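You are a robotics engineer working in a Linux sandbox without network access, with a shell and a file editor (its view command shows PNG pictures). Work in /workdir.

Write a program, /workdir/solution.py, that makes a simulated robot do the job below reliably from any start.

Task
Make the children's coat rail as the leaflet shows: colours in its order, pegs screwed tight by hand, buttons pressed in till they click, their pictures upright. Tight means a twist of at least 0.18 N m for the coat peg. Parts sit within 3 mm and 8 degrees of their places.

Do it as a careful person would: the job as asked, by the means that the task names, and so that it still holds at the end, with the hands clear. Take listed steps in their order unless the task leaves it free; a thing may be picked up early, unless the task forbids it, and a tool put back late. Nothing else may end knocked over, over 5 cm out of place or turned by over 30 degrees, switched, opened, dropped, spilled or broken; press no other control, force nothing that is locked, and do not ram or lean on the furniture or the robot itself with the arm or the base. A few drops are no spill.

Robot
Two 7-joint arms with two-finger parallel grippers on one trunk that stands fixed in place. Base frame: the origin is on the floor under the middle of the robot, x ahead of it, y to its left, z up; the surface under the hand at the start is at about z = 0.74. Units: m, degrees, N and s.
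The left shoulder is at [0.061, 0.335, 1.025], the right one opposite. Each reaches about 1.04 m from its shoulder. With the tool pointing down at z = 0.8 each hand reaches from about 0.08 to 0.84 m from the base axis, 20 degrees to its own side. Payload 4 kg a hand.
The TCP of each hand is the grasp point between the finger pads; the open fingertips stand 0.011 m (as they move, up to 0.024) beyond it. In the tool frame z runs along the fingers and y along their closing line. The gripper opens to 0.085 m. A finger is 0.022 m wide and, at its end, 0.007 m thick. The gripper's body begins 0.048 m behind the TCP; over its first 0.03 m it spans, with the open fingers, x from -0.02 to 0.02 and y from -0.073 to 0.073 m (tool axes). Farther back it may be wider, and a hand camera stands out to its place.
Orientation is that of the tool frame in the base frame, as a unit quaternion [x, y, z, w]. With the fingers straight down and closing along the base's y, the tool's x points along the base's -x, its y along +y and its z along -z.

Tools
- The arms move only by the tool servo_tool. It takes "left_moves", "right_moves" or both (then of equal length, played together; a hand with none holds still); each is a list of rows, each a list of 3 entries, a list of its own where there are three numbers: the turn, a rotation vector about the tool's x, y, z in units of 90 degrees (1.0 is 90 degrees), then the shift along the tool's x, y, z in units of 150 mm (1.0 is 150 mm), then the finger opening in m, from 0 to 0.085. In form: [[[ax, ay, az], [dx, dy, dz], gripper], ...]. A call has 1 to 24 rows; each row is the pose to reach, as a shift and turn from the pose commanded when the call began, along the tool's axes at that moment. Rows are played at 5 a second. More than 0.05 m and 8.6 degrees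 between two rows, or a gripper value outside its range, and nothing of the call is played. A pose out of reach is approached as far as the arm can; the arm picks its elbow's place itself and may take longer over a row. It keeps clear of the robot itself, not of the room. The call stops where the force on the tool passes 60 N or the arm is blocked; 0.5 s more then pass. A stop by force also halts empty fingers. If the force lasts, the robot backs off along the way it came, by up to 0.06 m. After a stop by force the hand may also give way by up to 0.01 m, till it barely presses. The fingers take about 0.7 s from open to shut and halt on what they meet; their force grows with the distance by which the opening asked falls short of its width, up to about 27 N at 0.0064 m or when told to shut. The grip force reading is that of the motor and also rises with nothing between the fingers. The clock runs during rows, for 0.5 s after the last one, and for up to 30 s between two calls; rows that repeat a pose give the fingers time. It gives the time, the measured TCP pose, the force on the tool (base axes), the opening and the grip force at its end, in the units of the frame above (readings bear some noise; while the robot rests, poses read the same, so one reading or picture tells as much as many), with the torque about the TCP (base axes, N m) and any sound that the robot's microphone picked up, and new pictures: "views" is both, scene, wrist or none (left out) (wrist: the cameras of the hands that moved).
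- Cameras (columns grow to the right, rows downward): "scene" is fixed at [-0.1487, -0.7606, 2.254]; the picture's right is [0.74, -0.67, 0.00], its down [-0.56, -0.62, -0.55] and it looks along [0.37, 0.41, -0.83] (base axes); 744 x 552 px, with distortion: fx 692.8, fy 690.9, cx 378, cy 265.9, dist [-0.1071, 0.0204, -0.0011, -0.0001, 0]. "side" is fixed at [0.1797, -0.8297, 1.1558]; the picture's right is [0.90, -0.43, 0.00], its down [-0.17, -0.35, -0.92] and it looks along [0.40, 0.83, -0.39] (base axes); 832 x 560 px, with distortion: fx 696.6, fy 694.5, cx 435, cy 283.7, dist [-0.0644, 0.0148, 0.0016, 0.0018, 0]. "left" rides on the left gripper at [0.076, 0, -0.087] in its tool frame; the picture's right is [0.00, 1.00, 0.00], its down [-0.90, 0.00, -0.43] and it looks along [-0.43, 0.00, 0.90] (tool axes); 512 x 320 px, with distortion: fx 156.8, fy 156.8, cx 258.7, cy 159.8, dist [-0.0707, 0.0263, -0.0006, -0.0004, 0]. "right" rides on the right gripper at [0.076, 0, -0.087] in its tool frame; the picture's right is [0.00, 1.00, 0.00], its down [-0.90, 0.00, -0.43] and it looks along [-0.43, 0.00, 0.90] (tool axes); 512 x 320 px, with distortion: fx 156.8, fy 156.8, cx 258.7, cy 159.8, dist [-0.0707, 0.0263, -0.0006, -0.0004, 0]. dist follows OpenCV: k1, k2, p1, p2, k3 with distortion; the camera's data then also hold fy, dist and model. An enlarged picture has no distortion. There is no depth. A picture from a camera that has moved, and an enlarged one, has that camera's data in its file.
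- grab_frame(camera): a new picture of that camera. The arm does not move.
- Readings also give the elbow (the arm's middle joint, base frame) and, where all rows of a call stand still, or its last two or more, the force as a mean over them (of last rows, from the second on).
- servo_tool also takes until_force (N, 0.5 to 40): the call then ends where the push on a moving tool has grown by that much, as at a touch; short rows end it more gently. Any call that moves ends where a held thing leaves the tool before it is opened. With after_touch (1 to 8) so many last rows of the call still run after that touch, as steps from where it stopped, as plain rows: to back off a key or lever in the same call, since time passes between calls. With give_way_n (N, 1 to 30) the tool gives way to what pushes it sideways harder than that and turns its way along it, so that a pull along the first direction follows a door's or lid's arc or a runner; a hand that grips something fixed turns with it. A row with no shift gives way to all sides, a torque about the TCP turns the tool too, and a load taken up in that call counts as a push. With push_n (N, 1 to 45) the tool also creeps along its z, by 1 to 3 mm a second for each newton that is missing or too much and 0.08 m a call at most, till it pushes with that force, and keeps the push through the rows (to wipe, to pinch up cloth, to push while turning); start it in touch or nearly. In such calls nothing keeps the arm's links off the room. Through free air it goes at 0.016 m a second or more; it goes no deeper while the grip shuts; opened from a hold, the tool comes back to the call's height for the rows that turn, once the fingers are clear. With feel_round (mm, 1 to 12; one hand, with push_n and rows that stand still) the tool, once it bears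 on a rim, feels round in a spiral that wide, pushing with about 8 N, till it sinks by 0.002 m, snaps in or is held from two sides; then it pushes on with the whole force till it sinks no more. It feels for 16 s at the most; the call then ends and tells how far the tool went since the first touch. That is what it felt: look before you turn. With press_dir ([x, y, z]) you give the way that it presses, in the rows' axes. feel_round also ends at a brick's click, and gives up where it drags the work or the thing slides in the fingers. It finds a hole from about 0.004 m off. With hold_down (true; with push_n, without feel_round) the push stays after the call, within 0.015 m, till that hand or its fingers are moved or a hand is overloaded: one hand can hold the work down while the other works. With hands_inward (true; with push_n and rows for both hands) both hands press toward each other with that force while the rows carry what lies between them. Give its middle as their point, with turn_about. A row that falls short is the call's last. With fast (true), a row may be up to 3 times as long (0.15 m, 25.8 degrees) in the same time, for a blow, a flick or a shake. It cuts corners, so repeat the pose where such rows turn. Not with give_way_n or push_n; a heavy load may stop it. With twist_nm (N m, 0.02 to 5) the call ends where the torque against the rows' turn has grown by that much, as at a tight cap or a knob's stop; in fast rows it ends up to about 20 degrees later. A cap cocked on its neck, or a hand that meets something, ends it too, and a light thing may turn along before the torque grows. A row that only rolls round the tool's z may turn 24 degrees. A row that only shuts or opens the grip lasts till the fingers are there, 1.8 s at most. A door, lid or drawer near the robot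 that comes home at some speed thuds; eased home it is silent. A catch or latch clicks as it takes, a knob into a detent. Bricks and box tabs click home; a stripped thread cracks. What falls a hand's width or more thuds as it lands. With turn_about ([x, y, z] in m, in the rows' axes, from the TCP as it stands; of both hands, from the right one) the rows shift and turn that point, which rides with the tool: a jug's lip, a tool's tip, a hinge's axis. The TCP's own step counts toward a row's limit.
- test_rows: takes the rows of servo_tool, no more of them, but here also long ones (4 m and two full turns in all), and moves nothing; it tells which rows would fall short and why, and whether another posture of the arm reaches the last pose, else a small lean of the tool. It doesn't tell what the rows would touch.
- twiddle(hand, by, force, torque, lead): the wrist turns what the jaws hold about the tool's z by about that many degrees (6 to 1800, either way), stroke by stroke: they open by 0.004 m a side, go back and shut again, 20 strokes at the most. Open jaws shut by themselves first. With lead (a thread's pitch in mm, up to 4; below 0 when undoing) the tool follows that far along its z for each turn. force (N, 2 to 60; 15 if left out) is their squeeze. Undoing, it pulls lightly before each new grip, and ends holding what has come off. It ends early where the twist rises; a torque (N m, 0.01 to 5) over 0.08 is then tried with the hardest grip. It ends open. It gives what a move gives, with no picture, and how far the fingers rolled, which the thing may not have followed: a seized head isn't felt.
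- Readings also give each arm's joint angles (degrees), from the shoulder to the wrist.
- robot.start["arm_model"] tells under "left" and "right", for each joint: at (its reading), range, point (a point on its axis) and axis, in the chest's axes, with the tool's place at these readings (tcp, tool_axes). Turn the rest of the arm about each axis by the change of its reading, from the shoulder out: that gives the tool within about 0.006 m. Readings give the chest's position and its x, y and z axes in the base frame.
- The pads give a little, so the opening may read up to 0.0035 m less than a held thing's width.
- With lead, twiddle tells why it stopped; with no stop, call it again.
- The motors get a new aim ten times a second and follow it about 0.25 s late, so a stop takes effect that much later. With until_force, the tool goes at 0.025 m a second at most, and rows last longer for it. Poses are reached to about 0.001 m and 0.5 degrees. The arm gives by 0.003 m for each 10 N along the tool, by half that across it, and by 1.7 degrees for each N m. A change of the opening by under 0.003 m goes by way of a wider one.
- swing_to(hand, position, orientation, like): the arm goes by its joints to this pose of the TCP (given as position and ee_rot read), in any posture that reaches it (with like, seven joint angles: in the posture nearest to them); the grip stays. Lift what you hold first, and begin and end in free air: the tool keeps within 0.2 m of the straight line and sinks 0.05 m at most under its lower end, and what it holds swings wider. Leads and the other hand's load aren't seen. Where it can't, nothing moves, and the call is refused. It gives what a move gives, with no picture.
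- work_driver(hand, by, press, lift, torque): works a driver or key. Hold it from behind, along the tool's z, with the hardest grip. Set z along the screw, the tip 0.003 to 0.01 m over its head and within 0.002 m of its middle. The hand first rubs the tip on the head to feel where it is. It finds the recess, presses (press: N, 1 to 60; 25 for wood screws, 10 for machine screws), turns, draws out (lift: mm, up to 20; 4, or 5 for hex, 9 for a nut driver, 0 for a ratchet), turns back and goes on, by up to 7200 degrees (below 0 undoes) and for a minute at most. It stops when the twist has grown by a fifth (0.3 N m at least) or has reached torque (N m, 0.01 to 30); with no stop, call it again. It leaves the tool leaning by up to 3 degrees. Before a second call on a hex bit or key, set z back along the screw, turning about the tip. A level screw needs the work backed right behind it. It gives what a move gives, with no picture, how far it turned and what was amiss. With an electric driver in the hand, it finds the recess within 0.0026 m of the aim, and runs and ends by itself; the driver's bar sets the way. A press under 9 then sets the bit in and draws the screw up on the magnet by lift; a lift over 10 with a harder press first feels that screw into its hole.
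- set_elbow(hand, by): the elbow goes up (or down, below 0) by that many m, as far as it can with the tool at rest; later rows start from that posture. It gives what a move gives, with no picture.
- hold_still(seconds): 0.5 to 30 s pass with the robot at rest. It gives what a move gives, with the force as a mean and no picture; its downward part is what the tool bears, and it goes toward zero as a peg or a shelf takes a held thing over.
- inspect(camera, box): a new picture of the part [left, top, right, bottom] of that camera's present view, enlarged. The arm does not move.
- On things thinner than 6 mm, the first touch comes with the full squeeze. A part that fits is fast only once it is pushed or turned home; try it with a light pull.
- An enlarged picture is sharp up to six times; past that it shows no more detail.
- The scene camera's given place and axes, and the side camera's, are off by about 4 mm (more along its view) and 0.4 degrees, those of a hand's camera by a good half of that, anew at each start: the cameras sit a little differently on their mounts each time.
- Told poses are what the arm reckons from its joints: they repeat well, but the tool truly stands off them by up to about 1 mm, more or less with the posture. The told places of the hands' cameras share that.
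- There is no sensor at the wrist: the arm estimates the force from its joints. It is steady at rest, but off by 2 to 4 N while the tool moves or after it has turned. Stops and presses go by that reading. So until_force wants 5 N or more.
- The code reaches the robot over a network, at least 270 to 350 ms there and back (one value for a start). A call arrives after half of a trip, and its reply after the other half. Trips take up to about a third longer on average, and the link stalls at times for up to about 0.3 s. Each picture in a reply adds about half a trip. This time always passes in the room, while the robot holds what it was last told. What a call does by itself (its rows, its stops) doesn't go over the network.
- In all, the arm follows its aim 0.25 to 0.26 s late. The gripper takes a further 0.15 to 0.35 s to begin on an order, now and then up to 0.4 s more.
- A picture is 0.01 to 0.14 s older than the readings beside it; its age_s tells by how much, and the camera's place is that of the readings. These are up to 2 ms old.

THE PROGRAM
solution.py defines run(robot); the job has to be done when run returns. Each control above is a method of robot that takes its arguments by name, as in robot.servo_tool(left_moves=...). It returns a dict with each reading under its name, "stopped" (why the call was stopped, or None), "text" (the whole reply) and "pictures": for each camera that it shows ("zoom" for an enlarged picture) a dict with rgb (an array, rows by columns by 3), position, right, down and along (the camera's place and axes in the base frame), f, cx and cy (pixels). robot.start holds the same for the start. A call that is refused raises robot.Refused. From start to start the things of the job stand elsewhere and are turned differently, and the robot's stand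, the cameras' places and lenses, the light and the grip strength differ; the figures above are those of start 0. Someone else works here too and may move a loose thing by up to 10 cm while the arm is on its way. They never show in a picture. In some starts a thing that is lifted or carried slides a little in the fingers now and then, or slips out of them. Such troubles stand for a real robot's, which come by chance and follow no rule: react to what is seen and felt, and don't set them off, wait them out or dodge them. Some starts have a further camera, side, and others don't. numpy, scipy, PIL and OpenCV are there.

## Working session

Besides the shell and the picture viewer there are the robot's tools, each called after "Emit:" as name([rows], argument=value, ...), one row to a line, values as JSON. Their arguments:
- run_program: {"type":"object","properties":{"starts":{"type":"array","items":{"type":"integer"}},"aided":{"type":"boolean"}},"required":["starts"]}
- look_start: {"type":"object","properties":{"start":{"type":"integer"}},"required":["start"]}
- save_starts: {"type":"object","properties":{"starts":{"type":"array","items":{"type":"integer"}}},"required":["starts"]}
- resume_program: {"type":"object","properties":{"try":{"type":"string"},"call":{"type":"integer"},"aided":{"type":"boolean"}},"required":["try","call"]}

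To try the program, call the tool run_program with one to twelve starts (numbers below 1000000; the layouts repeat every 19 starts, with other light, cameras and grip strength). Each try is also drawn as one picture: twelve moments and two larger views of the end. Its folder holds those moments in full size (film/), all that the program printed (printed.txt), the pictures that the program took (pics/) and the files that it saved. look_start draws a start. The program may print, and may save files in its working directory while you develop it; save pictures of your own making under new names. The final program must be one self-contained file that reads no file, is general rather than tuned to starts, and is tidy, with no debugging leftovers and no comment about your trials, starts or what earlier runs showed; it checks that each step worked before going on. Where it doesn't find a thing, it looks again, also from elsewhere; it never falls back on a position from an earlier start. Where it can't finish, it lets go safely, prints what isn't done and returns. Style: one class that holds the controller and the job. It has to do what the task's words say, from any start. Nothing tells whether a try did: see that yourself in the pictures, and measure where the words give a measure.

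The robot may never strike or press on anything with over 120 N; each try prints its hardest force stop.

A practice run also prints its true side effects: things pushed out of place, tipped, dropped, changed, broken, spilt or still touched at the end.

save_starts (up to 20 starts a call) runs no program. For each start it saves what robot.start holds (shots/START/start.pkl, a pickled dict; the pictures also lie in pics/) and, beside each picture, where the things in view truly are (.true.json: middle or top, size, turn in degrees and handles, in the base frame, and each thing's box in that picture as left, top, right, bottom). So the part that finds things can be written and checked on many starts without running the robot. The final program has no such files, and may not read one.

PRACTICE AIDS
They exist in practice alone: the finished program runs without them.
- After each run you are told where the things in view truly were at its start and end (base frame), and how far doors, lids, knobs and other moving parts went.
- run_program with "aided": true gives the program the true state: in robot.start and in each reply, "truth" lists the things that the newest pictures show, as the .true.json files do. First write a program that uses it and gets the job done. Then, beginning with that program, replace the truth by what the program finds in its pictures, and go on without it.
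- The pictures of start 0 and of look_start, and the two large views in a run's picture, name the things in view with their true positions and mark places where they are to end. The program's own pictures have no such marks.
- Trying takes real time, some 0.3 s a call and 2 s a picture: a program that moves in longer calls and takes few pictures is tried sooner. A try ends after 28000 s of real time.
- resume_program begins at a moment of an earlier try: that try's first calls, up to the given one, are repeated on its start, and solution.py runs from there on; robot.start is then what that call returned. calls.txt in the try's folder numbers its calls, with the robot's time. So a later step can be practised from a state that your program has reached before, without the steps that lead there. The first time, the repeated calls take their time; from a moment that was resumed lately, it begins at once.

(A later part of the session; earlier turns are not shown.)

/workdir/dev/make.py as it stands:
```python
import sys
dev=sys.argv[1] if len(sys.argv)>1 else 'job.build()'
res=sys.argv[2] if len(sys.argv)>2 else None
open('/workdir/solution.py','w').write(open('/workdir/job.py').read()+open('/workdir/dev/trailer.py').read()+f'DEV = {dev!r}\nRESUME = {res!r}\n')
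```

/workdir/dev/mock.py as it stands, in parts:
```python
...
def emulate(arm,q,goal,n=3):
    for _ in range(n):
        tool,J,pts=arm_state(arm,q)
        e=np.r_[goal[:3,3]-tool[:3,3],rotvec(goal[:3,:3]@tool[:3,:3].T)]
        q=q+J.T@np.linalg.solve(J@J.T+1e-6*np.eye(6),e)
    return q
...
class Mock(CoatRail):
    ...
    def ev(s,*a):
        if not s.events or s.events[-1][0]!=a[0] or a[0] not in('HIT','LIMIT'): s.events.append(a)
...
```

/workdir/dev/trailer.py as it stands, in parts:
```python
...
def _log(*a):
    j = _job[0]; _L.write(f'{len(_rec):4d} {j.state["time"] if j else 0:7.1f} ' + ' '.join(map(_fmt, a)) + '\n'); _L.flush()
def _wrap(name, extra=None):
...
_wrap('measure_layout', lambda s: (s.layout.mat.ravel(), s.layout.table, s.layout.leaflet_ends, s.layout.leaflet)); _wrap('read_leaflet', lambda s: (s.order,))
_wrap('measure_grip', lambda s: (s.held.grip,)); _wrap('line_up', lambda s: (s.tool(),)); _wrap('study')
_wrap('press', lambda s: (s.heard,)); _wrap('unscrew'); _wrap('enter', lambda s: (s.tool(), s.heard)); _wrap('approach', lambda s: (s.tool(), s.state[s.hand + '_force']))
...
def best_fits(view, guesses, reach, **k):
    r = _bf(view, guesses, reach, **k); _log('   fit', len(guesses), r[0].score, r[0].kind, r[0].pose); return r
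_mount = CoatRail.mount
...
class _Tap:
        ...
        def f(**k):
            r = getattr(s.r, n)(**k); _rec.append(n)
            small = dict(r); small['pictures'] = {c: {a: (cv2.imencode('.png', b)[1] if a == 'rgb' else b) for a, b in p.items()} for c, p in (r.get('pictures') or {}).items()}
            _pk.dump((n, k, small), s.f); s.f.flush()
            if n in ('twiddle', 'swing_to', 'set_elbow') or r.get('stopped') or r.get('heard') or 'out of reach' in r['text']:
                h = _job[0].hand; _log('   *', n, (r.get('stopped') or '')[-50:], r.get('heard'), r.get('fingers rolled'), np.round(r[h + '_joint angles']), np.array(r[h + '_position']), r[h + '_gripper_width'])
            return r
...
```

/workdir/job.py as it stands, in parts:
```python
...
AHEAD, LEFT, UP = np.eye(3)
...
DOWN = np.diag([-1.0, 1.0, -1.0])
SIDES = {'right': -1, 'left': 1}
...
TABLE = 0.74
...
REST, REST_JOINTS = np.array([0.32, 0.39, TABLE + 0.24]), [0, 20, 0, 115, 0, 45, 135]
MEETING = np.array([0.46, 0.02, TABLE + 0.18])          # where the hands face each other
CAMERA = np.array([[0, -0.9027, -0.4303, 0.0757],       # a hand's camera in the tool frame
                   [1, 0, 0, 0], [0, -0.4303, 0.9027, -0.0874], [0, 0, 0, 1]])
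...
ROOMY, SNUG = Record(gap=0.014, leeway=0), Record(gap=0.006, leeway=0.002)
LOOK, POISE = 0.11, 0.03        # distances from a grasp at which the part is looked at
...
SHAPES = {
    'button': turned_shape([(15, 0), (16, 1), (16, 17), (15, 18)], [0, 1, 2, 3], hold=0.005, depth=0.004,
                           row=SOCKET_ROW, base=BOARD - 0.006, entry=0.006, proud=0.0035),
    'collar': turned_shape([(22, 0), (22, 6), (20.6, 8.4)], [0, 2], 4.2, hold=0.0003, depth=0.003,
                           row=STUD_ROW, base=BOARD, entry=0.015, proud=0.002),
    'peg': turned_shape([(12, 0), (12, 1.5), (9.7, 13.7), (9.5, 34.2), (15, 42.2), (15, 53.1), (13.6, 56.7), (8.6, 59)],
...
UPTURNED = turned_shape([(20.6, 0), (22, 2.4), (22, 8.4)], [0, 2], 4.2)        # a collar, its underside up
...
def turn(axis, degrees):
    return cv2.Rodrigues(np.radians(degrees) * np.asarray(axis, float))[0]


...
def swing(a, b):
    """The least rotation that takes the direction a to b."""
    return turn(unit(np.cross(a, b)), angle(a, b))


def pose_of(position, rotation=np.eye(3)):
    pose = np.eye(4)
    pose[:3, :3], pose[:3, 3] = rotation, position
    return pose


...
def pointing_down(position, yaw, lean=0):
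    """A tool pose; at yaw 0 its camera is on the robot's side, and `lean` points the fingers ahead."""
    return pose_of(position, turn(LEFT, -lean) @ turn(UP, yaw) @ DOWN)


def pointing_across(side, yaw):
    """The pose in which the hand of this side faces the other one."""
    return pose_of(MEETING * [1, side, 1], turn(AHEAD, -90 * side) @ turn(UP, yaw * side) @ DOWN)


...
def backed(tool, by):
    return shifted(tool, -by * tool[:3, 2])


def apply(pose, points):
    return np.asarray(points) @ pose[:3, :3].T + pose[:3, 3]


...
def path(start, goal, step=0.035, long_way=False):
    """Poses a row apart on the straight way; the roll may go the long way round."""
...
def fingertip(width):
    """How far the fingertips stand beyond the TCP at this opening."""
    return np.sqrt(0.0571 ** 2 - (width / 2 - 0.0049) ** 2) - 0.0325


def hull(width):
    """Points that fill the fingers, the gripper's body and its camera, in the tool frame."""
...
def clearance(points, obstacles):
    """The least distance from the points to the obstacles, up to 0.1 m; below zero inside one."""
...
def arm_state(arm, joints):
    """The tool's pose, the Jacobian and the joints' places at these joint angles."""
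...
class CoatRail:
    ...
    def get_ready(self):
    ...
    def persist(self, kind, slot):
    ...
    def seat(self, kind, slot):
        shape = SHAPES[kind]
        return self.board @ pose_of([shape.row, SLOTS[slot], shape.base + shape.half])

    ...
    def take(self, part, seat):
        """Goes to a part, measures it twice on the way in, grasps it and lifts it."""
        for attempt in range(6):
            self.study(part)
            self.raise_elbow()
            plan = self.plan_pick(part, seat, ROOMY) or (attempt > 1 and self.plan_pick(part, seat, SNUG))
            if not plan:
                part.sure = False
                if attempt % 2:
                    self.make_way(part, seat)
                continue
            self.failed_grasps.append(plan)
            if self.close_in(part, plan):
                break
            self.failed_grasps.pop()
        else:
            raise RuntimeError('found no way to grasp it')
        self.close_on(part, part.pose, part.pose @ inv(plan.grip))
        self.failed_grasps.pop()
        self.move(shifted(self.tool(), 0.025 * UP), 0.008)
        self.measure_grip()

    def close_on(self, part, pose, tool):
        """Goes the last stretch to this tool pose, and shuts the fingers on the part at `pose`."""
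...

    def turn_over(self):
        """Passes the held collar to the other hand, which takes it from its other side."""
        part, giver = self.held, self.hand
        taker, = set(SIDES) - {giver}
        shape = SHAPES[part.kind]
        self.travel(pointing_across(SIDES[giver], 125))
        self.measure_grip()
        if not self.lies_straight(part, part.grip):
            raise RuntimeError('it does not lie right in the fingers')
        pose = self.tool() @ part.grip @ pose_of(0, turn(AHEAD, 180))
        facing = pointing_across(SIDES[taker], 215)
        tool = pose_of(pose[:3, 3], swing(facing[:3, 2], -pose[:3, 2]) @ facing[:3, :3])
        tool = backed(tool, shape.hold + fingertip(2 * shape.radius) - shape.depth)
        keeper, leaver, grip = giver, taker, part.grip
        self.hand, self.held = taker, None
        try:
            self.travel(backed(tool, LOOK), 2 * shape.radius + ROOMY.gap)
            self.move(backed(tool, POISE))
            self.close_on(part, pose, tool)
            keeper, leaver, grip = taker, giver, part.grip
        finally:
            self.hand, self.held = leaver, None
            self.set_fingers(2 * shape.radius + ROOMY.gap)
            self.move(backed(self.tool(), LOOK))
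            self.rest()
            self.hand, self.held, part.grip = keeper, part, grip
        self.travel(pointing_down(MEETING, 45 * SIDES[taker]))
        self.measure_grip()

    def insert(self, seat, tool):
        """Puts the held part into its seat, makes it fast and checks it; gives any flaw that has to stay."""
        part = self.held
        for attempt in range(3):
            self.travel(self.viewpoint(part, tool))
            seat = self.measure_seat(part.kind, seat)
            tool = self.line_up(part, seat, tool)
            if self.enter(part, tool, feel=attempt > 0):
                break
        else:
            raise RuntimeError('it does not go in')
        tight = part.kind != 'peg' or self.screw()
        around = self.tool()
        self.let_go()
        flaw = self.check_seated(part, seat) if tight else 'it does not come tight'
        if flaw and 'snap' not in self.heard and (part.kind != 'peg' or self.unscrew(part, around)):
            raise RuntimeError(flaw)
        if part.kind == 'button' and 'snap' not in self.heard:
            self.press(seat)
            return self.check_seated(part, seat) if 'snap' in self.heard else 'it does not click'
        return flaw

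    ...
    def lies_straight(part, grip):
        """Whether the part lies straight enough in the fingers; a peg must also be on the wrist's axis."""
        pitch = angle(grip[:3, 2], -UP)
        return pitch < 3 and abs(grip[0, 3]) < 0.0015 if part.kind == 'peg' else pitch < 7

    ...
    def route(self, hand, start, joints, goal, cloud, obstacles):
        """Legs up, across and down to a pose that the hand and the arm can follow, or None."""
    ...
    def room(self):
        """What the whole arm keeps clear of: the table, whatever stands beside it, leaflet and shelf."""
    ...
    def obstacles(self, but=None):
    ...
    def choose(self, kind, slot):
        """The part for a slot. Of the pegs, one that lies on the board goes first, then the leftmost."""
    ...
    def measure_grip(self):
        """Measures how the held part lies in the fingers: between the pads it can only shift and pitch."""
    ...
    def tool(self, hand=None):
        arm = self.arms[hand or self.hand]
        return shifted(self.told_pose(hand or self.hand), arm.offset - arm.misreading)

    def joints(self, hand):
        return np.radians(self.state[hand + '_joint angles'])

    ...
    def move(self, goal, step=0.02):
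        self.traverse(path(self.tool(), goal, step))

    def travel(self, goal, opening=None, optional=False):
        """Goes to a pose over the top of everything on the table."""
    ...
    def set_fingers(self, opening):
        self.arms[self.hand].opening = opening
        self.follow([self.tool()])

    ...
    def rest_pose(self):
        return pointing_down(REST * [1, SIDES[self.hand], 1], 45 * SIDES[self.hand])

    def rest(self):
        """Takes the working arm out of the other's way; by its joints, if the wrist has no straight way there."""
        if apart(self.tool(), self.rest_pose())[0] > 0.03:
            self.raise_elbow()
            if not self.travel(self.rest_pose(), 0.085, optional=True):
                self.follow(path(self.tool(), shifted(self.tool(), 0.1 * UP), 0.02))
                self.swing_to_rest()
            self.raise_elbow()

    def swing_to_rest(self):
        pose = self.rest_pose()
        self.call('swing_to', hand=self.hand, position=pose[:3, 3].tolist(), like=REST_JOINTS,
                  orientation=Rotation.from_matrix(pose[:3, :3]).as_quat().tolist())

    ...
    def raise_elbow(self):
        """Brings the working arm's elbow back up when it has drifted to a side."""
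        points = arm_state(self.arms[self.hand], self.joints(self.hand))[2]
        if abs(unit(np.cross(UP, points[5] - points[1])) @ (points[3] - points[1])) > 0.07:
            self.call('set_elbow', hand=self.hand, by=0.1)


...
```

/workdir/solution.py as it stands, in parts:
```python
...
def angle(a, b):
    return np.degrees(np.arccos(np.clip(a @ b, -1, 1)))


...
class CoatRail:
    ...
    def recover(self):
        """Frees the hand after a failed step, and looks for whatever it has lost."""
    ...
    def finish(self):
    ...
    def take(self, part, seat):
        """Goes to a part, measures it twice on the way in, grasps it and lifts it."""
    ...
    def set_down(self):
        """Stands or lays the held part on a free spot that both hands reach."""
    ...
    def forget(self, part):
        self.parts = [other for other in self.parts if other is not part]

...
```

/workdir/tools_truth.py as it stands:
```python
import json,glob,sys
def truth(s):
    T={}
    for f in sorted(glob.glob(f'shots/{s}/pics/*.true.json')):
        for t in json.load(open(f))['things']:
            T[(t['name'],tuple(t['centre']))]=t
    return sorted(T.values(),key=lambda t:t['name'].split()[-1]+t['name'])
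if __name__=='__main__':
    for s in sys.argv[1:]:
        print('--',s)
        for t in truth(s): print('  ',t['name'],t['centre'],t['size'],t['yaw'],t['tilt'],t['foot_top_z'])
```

```bash
cd /workdir && python3 - <<'E'
s=open('job.py').read()
old='''        self.travel(pointing_across(SIDES[giver], 125))
'''
new='''        self.raise_elbow()
        self.travel(self.rest_pose())
        self.raise_elbow()
        self.travel(pointing_across(SIDES[giver], 125))
'''
assert s.count(old)==1; open('job.py','w').write(s.replace(old,new))
E
cat > dev/flipmock.py <<'E'
import sys,io,contextlib,traceback,collections; sys.path.insert(0,'/workdir/dev')
from mock import *
class M(Mock):
    def turn_over(s):
        giver=s.hand
        try: super().turn_over()
        except RuntimeError as e:
            line=[f.line for f in traceback.extract_tb(e.__traceback__) if f.name=='turn_over'][-1]
            s.ev('fail',line[:45],giver,np.degrees(s.joints(s.hand)).round()); raise
        s.held.upturned=False; s.ev('flip',giver,np.degrees(s.joints(s.hand)).round(),s.held.grip[:3,3])
for n in map(int,sys.argv[1:]):
    m=M(n); m.get_ready()
    for i in range(5):
        p=m.choose('button',i); p.pose=m.seat('button',i); p.loose=False; m.fitted.add(('button',i))
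    for p in m.parts: p.upturned=p.kind=='collar'
    with contextlib.redirect_stdout(io.StringIO()):
        for i in range(5): m.persist('collar',i)
    fails=[e for e in m.events if e[0]=='fail']
    print(n,len(m.fitted),''.join(e[1][0] for e in m.events if e[0]=='flip'),'picks',sum(e[0]=='pick' for e in m.events),[e for e in m.events if e[0] in('HIT','LIMIT')][:2],len(fails),fails[:1],flush=True)
E
(timeout 550 python3 dev/flipmock.py 0 1 2 3 4 5 6 7 8 9 > dev/fm_a.log 2>&1 & timeout 550 python3 dev/flipmock.py 10 11 12 13 14 15 16 17 18 > dev/fm_b.log 2>&1; wait); cat dev/fm_?.log | cut -c1-220 | head -30
```

```text
0 9 llrr picks 14 [] 7 [('fail', 'self.travel(backed(tool, LOOK), 2 * shape.rad', 'right', array([  8.,  61.,  11., 114., -94.,  99., 139.]))]
1 10 lrlrl picks 7 [] 1 [('fail', 'self.travel(backed(tool, LOOK), 2 * shape.rad', 'left', array([  4.,  60.,   6., 114., -92.,  95., 139.]))]
2 5  picks 30 [] 30 [('fail', 'self.travel(backed(tool, LOOK), 2 * shape.rad', 'left', array([-17.,  64., -24., 113., -82.,  70., 137.]))]
3 8 rrr picks 25 [] 21 [('fail', 'self.travel(backed(tool, LOOK), 2 * shape.rad', 'left', array([-18.,  65., -26., 113., -81.,  68., 137.]))]
4 10 llrlr picks 8 [] 1 [('fail', 'self.travel(pointing_across(SIDES[giver], 125', 'left', array([-88.,   3., -76., 119.,   4.,  60., 145.]))]
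5 8 rrr picks 19 [] 15 [('fail', 'self.travel(backed(tool, LOOK), 2 * shape.rad', 'left', array([-17.,  65., -24., 113., -81.,  69., 137.]))]
6 5  picks 31 [] 30 [('fail', 'self.travel(backed(tool, LOOK), 2 * shape.rad', 'left', array([-36.,  81., -56., 112., -60.,  38., 124.]))]
7 8 rrr picks 18 [] 13 [('fail', 'self.travel(backed(tool, LOOK), 2 * shape.rad', 'left', array([-18.,  65., -26., 113., -81.,  68., 137.]))]
8 10 lrlrl picks 8 [] 0 []
9 8 rrr picks 62 [('HIT', np.float64(-0.1702), array([0.442, 0.304, 0.596]), 'set_fingers', 'recover'), ('LIMIT', array([  17.,   23.,   16.,  136.,  -79.,    5., -121.]))] 9 [('fail', 'self.travel(backed(tool, LOOK), 2 
10 10 llrlr picks 8 [] 0 []
11 10 lrlll picks 7 [] 0 []
12 7 rr picks 23 [] 20 [('fail', 'self.travel(backed(tool, LOOK), 2 * shape.rad', 'left', array([-17.,  65., -24., 113., -81.,  69., 137.]))]
13 8 rrr picks 18 [] 14 [('fail', 'self.travel(backed(tool, LOOK), 2 * shape.rad', 'left', array([-17.,  64., -24., 113., -82.,  70., 137.]))]
14 10 llrrl picks 6 [] 1 [('fail', 'self.travel(backed(tool, LOOK), 2 * shape.rad', 'left', array([ -6.,  61.,  -8., 113., -87.,  84., 139.]))]
15 10 rlrrl picks 8 [] 0 []
16 7 rr picks 22 [] 20 [('fail', 'self.travel(backed(tool, LOOK), 2 * shape.rad', 'left', array([-21.,  67., -30., 113., -79.,  64., 136.]))]
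17 10 lllrr picks 8 [] 2 [('fail', 'self.travel(backed(tool, LOOK), 2 * shape.rad', 'left', array([ -6.,  61.,  -8., 113., -87.,  84., 139.]))]
18 10 lrlrl picks 8 [] 1 [('fail', 'self.travel(backed(tool, LOOK), 2 * shape.rad', 'left', array([  2.,  60.,   3., 114., -91.,  93., 139.]))]
```

```bash
cd /workdir && cat > dev/meet2.py <<'E'
import sys; sys.path.insert(0,'/workdir/dev')
from mock import *
for n in (2,3,10):
    m=Mock(n); m.get_ready()
    for hand in SIDES:
        s=SIDES[hand]; goal=backed(pointing_across(s,215),LOOK); q=m.joints(hand); qs=[]; links=[]
        for p in path(m.tool(hand),goal):
            q=emulate(m.arms[hand],q,p); qs.append(np.degrees(q)); tool,_,pts=arm_state(m.arms[hand],q)
            links+=[np.linspace(pts[3],pts[5],5),np.linspace(pts[5],apply(tool,-.12*UP),3)]
        cloud=hull(.085)
        print(n,hand,'min',np.min(qs,0).round(),'max',np.max(qs,0).round(),'room',[round(clearance(np.vstack(links),[o]),3) for o in m.room()],'hand',round(min(clearance(apply(p,cloud),m.obstacles()) for p in path(m.tool(hand),goal)),3),bool(m.route(hand,m.tool(hand),m.joints(hand),goal,cloud,m.obstacles())),'board',m.board[:2,3])
E
python3 dev/meet2.py
```

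```text
2 right min [-26.   0.  -6. 110. -73.  60.  45.] max [-19.  61.  -1. 120.  -2.  88. 145.] room [0.1, 0.1, np.float64(0.056), 0.1, 0.1] hand 0.073 False board [0.563 0.035]
2 left min [-26.   0.  -6. 110. -73.  60.  45.] max [-19.  61.  -1. 120.  -2.  88. 145.] room [0.1, 0.1, 0.1, 0.1, 0.1] hand 0.061 True board [0.563 0.035]
3 right min [-26.  -0.  -6. 110. -73.  60.  45.] max [-19.  61.  -1. 120.  -2.  88. 145.] room [0.1, 0.1, np.float64(0.056), 0.1, 0.1] hand 0.069 False board [0.563 0.035]
3 left min [-26.  -0.  -6. 110. -73.  60.  45.] max [-19.  61.  -1. 120.  -2.  88. 145.] room [0.1, 0.1, 0.1, 0.1, 0.1] hand 0.061 True board [0.563 0.035]
10 right min [-26.  -0.  -6. 110. -73.  60.  45.] max [-19.  61.  -1. 120.  -2.  88. 145.] room [0.1, 0.1, 0.1, 0.1, 0.1] hand 0.064 True board [ 0.563 -0.015]
10 left min [-26.  -0.  -6. 110. -73.  60.  45.] max [-19.  61.  -1. 120.  -2.  88. 145.] room [0.1, 0.1, 0.1, 0.1, 0.1] hand 0.076 True board [ 0.563 -0.015]
```

```bash
cd /workdir && python3 - <<'E'
s=open('job.py').read()
def rep(old,new):
    global s
    assert s.count(old)==1,(s.count(old),old); s=s.replace(old,new)
rep('''MEETING = np.array([0.46, 0.02, TABLE + 0.18])          # where the hands face each other
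''','')
rep('''def pointing_across(side, yaw):
    """The pose in which the hand of this side faces the other one."""
    return pose_of(MEETING * [1, side, 1], turn(AHEAD, -90 * side) @ turn(UP, yaw * side) @ DOWN)
''','''def pointing_across(position, side, yaw):
    """A pose in which the hand of this side faces the other one, its fingertips at `position`."""
    return pose_of(position + 0.02 * side * LEFT, turn(AHEAD, -90 * side) @ turn(UP, yaw * side) @ DOWN)
''')
a=s.index('    def turn_over(self):'); b=s.index('    def insert(self')
s=s[:a]+'''    def turn_over(self):
        """Passes the held collar to the other hand, which takes it from its other side."""
        part, giver = self.held, self.hand
        taker, = set(SIDES) - {giver}
        shape = SHAPES[part.kind]
        meeting = apply(self.board, [-0.1, 0, TABLE + 0.18])
        for goal in (self.rest_pose(), pointing_across(meeting, SIDES[giver], 125)):
            self.raise_elbow()
            self.travel(goal)
        self.measure_grip()
        if not self.lies_straight(part, part.grip):
            raise RuntimeError('it does not lie right in the fingers')
        pose = self.tool() @ part.grip @ pose_of(0, turn(AHEAD, 180))
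        facing = pointing_across(meeting, SIDES[taker], 215)
        tool = pose_of(pose[:3, 3], swing(facing[:3, 2], -pose[:3, 2]) @ facing[:3, :3])
        tool = backed(tool, shape.hold + fingertip(2 * shape.radius) - shape.depth)
        keeper, leaver, grip = giver, taker, part.grip
        self.hand, self.held = taker, None
        try:
            self.raise_elbow()
            self.travel(backed(tool, 1.5 * POISE), 2 * shape.radius + ROOMY.gap)
            self.close_on(part, pose, tool)
            keeper, leaver, grip = taker, giver, part.grip
        finally:
            self.hand, self.held = leaver, None
            self.set_fingers(2 * shape.radius + ROOMY.gap)
            self.move(backed(self.tool(), 1.5 * POISE))
            self.rest()
            self.hand, self.held, part.grip = keeper, part, grip
        self.raise_elbow()
        self.travel(pointing_down(meeting, 45 * SIDES[taker]))
        self.measure_grip()

'''+s[b:]
open('job.py','w').write(s)
E
(timeout 550 python3 dev/flipmock.py 0 1 2 3 4 5 6 7 8 9 > dev/fm_a.log 2>&1 & timeout 550 python3 dev/flipmock.py 10 11 12 13 14 15 16 17 18 > dev/fm_b.log 2>&1; wait); cat dev/fm_?.log | cut -c1-220 | head -30
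```

```text
0 10 llrlr picks 8 [] 0 []
1 10 lrlll picks 5 [] 0 []
2 10 llrll picks 6 [] 0 []
3 10 lrllr picks 7 [] 0 []
4 10 llllr picks 7 [] 0 []
5 10 lllll picks 7 [] 0 []
6 9 llll picks 56 [('HIT', np.float64(-0.17), array([0.446, 0.468, 0.597]), 'set_fingers', 'recover'), ('LIMIT', array([ -47.,   26.,  -23.,  134., -111.,    2.,  -57.]))] 1 [('fail', 'self.travel(goal)', 'left', array([
7 10 lrrll picks 8 [] 0 []
8 10 lrlll picks 8 [] 0 []
9 10 llrll picks 6 [] 0 []
10 10 llrlr picks 8 [] 0 []
11 9 lrrl picks 59 [('HIT', np.float64(-0.1697), array([0.496, 0.255, 0.597]), 'set_fingers', 'recover'), ('LIMIT', array([  29.,   28.,   20.,  131., -116.,    4.,  -92.]))] 1 [('fail', 'self.travel(goal)', 'left', arra
12 9 lrll picks 56 [('HIT', np.float64(-0.1694), array([0.495, 0.258, 0.598]), 'set_fingers', 'recover'), ('LIMIT', array([  29.,   28.,   21.,  130.,  -91.,    5., -118.]))] 1 [('fail', 'self.travel(goal)', 'left', arra
13 10 llrll picks 7 [] 0 []
14 10 lllrl picks 5 [] 0 []
15 10 rllrl picks 8 [] 0 []
16 10 lllll picks 6 [] 0 []
17 10 lllrr picks 6 [] 0 []
18 10 lrlrl picks 8 [] 1 [('fail', 'self.travel(backed(tool, 1.5 * POISE), 2 * sh', 'left', array([ -2.,  64., -16., 102., -91.,  75., 130.]))]
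```

```bash
cd /workdir && grep -h "swing_to" runs/014_start*/log.txt | cut -c1-120 | sort -k5 | uniq | head -8; python3 - <<'E'
s=open('job.py').read()
def rep(old,new):
    global s
    assert s.count(old)==1,(s.count(old),old); s=s.replace(old,new)
rep('''        for goal in (self.rest_pose(), pointing_across(meeting, SIDES[giver], 125)):
            self.raise_elbow()
            self.travel(goal)
''','''        self.rest()
        self.swing_to_rest()
        self.travel(pointing_across(meeting, SIDES[giver], 125))
''')
rep('''            self.raise_elbow()
            self.travel(backed(tool, 1.5 * POISE)''','''            self.swing_to_rest()
            self.travel(backed(tool, 1.5 * POISE)''')
rep("self.travel(self.rest_pose(), 0.085, optional=True)","self.travel(self.rest_pose(), None if self.held else 0.085, optional=True)")
open('job.py','w').write(s)
E
(timeout 550 python3 dev/flipmock.py 0 1 2 3 4 5 6 7 8 9 > dev/fm_a.log 2>&1 & timeout 550 python3 dev/flipmock.py 10 11 12 13 14 15 16 17 18 > dev/fm_b.log 2>&1; wait); cat dev/fm_?.log | cut -c1-220 | head -30
```

```text
   2     4.6    * swing_to  None None [-18.  -1.  -5. 121.   0.  60. 148.] [0.3194 0.3898 0.9801] 0.0850
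   1     0.0    * swing_to  None None [-22.  -0.  -9. 120.  -0.  60. 149.] [ 0.3198 -0.3902  0.9802] 0.0851
   2     2.7    * swing_to  None None [-23.  -1.  -9. 120.  -0.  60. 149.] [0.3196 0.3898 0.9799] 0.0851
   2     3.3    * swing_to  None None [-23.  -1. -10. 120.  -0.  60. 149.] [0.3198 0.3903 0.9803] 0.0851
   2     2.8    * swing_to  None None [-24.  -1. -10. 120.  -0.  60. 149.] [0.3194 0.3905 0.9801] 0.0853
   2     3.7    * swing_to  None None [-24.  -1. -10. 120.  -0.  60. 149.] [0.3195 0.3905 0.9805] 0.0853
   1     0.0    * swing_to  None None [-24.  -1. -11. 120.   0.  60. 148.] [ 0.3196 -0.3904  0.9802] 0.0851
   1     0.0    * swing_to  None None [-25.  -0. -11. 120.  -0.  60. 149.] [ 0.3195 -0.3905  0.9801] 0.0851
0 10 llrlr picks 8 [] 0 []
1 10 lrlll picks 5 [] 0 []
2 10 llrll picks 6 [] 0 []
3 10 lrlll picks 7 [] 0 []
4 10 llllr picks 7 [] 0 []
5 10 lllll picks 7 [] 0 []
6 10 lllll picks 8 [] 0 []
7 10 lrrlr picks 8 [] 0 []
8 10 lllrl picks 8 [] 0 []
9 10 llrll picks 6 [('LIMIT', array([  19.,   26.,   18.,  137., -109.,    7.,  -91.]))] 0 []
10 10 llrlr picks 8 [] 0 []
11 10 lrlll picks 7 [('LIMIT', array([  13.,   38.,   48.,  107.,  -35.,   52., -173.]))] 0 []
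12 10 lrlll picks 6 [('LIMIT', array([  30.,   30.,   22.,  131., -114.,    6., -110.]))] 0 []
13 10 llrll picks 7 [] 0 []
14 10 lllrl picks 5 [] 0 []
15 10 rlrrl picks 8 [] 0 []
16 10 lllll picks 6 [] 0 []
17 10 lllrr picks 6 [] 0 []
18 10 lrlll picks 6 [] 0 []
```

```bash
cd /workdir && python3 - <<'E'
s=open('dev/trailer.py').read()
s=s.replace("_wrap('measure_grip', lambda s: (s.held.grip,));","_wrap('turn_over'); _wrap('rest', lambda s: (np.round(s.state[s.hand + '_joint angles']),)); _wrap('close_on', lambda s: (s.tool(), s.state[s.hand + '_gripper_width'], np.array(s.state['left_force']), np.array(s.state['right_force']), np.round(s.state[s.hand + '_joint angles']))); _wrap('measure_grip', lambda s: (s.held.grip, 'UPTURNED' if s.held.upturned else ''));")
s=s.replace("_log('   fit', len(guesses), r[0].score, r[0].kind, r[0].pose)","_log('   fit', len(guesses), r[0].score, r[0].kind, r[0].pose, 'U' if r[0].shape is UPTURNED else '', max([0] + [f.score for f in r if f.shape is not r[0].shape]))")
open('dev/trailer.py','w').write(s)
E
cat > dev/scen3.py <<'E'
job.get_ready()
for slot in (0, 4):
    try:
        seat = job.seat('collar', slot)
        for _ in range(4):
            try:
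                part = job.choose('collar', slot)
                job.take(part, seat)
            except RuntimeError as e:
                print('take:', e); job.recover(); continue
            if job.lies_straight(part, part.grip): break
            job.set_down()
        job.turn_over(); print('flipped on purpose', part.colour, job.hand, part.upturned, (part.grip[:3, 3] * 1000).round(1), round(angle(part.grip[:3, 2], -UP), 1))
        job.set_down()
        if slot == 0: job.forget(part)
    except RuntimeError as e:
        print('test:', e); job.recover()
    job.persist('collar', slot)
job.finish()
E
python3 dev/make.py "$(cat dev/scen3.py)"; python3 -m py_compile solution.py
```

```text
(no output)
```

Emit:
run_program(starts=[20,24,26], aided=true)

```text
start 20: the program ran to its end; ended at 482 s after 305 calls; force stops 0; side effects: none; picture: runs/019_start20/film.png
truly, at the start (base frame, m): red collar middle [0.473, 0.326, 0.744], turned -115.0 degrees; yellow collar middle [0.501, 0.025, 0.752], turned 14.0 degrees; green collar middle [0.582, 0.268, 0.754], turned 104.0 degrees; blue collar middle [0.752, 0.327, 0.754], turned -64.0 degrees; purple collar middle [0.635, 0.409, 0.744], turned -39.0 degrees; coat peg middle [0.78, 0.149, 0.779], turned -62.0 degrees; red heart button middle [0.716, -0.407, 0.759], turned 100.0 degrees; coat peg middle [0.768, 0.094, 0.779], turned -6.0 degrees; yellow mushroom button middle [0.531, -0.376, 0.759], turned 0.0 degrees; coat peg middle [0.756, -0.107, 0.779], turned 54.0 degrees; green tree button middle [0.624, -0.353, 0.759], turned -5.0 degrees; coat peg middle [0.797, -0.255, 0.779], turned -113.0 degrees; blue boat button middle [0.717, -0.335, 0.759], turned 71.0 degrees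; coat peg middle [0.743, -0.275, 0.779], turned -90.0 degrees; purple house button middle [0.554, -0.482, 0.749], turned -58.0 degrees; peg board middle [0.613, -0.065, 0.765], turned -90.0 degrees
truly, at the end (base frame, m): red collar middle [0.591, 0.111, 0.77], turned 60.0 degrees; yellow collar middle [0.501, 0.025, 0.752], turned 14.0 degrees; green collar middle [0.582, 0.268, 0.754], turned 104.0 degrees; blue collar middle [0.752, 0.327, 0.754], turned -64.0 degrees; purple collar middle [0.59, -0.24, 0.77], turned -22.0 degrees; coat peg middle [0.78, 0.149, 0.779], turned -62.0 degrees; red heart button middle [0.716, -0.407, 0.759], turned 100.0 degrees; coat peg middle [0.768, 0.094, 0.779], turned -6.0 degrees; yellow mushroom button middle [0.531, -0.376, 0.759], turned 0.0 degrees; coat peg middle [0.756, -0.107, 0.779], turned 54.0 degrees; green tree button middle [0.624, -0.353, 0.759], turned -5.0 degrees; coat peg middle [0.797, -0.255, 0.779], turned -113.0 degrees; blue boat button middle [0.717, -0.335, 0.759], turned 71.0 degrees; coat peg middle [0.743, -0.275, 0.779], turned -90.0 degrees; purple house button middle [0.554, -0.482, 0.749], turned -58.0 degrees
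flipped on purpose red right True [-1.2 -0.2 21.9] 0.0
test: it has slipped out of the fingers
While recovering: found no way there
Not done (counted from the left): button 1, button 2, button 3, button 4, button 5, collar 2, collar 3, collar 4, peg 1, peg 2, peg 3, peg 4, peg 5

start 24: the program ran to its end; ended at 608 s after 338 calls; force stops 0; side effects: none; picture: runs/019_start24/film.png
truly, at the start (base frame, m): red collar middle [0.533, 0.363, 0.754], turned -65.0 degrees; yellow collar middle [0.741, 0.334, 0.754], turned -55.0 degrees; green collar middle [0.605, 0.395, 0.754], turned -5.0 degrees; blue collar middle [0.452, 0.468, 0.744], turned -108.0 degrees; purple collar middle [0.678, 0.434, 0.754], turned -136.0 degrees; coat peg middle [0.776, 0.241, 0.779], turned 0.0 degrees; red heart button middle [0.674, -0.344, 0.759], turned -148.0 degrees; coat peg middle [0.769, 0.19, 0.779], turned 56.0 degrees; yellow mushroom button middle [0.512, -0.191, 0.759], turned -142.0 degrees; coat peg middle [0.704, -0.032, 0.779], turned -17.0 degrees; green tree button middle [0.643, -0.25, 0.759], turned -80.0 degrees; coat peg middle [0.728, -0.122, 0.779], turned 1.0 degrees; blue boat button middle [0.718, -0.25, 0.759], turned -50.0 degrees; coat peg middle [0.743, -0.175, 0.779], turned -90.0 degrees; purple house button middle [0.497, -0.27, 0.754], turned 165.0 degrees; peg board middle [0.613, 0.035, 0.765], turned -90.0 degrees
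truly, at the end (base frame, m): red collar middle [0.59, 0.211, 0.77], turned -61.0 degrees; yellow collar middle [0.741, 0.334, 0.754], turned -55.0 degrees; green collar middle [0.605, 0.395, 0.754], turned -5.0 degrees; blue collar middle [0.452, 0.468, 0.744], turned -108.0 degrees; purple collar middle [0.59, -0.141, 0.77], turned 44.0 degrees; coat peg middle [0.776, 0.241, 0.779], turned 0.0 degrees; red heart button middle [0.674, -0.344, 0.759], turned -148.0 degrees; coat peg middle [0.769, 0.19, 0.779], turned 56.0 degrees; yellow mushroom button middle [0.512, -0.191, 0.759], turned -142.0 degrees; coat peg middle [0.704, -0.032, 0.779], turned -17.0 degrees; green tree button middle [0.643, -0.25, 0.759], turned -80.0 degrees; coat peg middle [0.728, -0.122, 0.779], turned 1.0 degrees; blue boat button middle [0.718, -0.25, 0.759], turned -50.0 degrees; coat peg middle [0.743, -0.175, 0.779], turned -90.0 degrees; purple house button middle [0.497, -0.27, 0.754], turned 165.0 degrees
flipped on purpose red right True [ 0.2 -0.2 19.7] 0.0
flipped on purpose purple right True [-0.1 -0.2 20.9] 0.0
Not done (counted from the left): button 1, button 2, button 3, button 4, button 5, collar 2, collar 3, collar 4, peg 1, peg 2, peg 3, peg 4, peg 5

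start 26: the program ran to its end; ended at 617 s after 341 calls; force stops 0; side effects: none; picture: runs/019_start26/film.png
truly, at the start (base frame, m): red collar middle [0.677, 0.287, 0.754], turned 122.0 degrees; yellow collar middle [0.727, 0.078, 0.754], turned -150.0 degrees; green collar middle [0.409, 0.045, 0.744], turned 6.0 degrees; blue collar middle [0.476, 0.403, 0.754], turned 81.0 degrees; purple collar middle [0.757, 0.475, 0.744], turned 92.0 degrees; coat peg middle [0.746, 0.218, 0.779], turned 24.0 degrees; red heart button middle [0.633, -0.325, 0.759], turned -65.0 degrees; coat peg middle [0.656, 0.078, 0.779], turned 170.0 degrees; yellow mushroom button middle [0.518, -0.25, 0.759], turned -125.0 degrees; coat peg middle [0.665, 0.006, 0.779], turned 18.0 degrees; green tree button middle [0.593, -0.25, 0.759], turned -80.0 degrees; coat peg middle [0.653, -0.087, 0.779], turned 94.0 degrees; blue boat button middle [0.779, -0.223, 0.749], turned -119.0 degrees; coat peg middle [0.757, -0.115, 0.779], turned 62.0 degrees; purple house button middle [0.553, -0.325, 0.759], turned -110.0 degrees; peg board middle [0.563, 0.035, 0.765], turned -90.0 degrees
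truly, at the end (base frame, m): red collar middle [0.54, 0.211, 0.77], turned 90.0 degrees; yellow collar middle [0.727, 0.078, 0.754], turned -150.0 degrees; green collar middle [0.409, 0.045, 0.744], turned 6.0 degrees; blue collar middle [0.476, 0.403, 0.754], turned 81.0 degrees; purple collar middle [0.54, -0.141, 0.77], turned 137.0 degrees; coat peg middle [0.746, 0.218, 0.779], turned 24.0 degrees; red heart button middle [0.633, -0.325, 0.759], turned -65.0 degrees; coat peg middle [0.656, 0.078, 0.779], turned 170.0 degrees; yellow mushroom button middle [0.518, -0.25, 0.759], turned -125.0 degrees; coat peg middle [0.665, 0.006, 0.779], turned 18.0 degrees; green tree button middle [0.593, -0.25, 0.759], turned -80.0 degrees; coat peg middle [0.653, -0.087, 0.779], turned 94.0 degrees; blue boat button middle [0.779, -0.223, 0.749], turned -119.0 degrees; coat peg middle [0.757, -0.115, 0.779], turned 62.0 degrees; purple house button middle [0.553, -0.325, 0.759], turned -110.0 degrees
flipped on purpose red right True [ 0.1 -0.2 21.8] 0.0
flipped on purpose purple right True [ 2.2 -0.2 22. ] 0.0
Not done (counted from the left): button 1, button 2, button 3, button 4, button 5, collar 2, collar 3, collar 4, peg 1, peg 2, peg 3, peg 4, peg 5
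```

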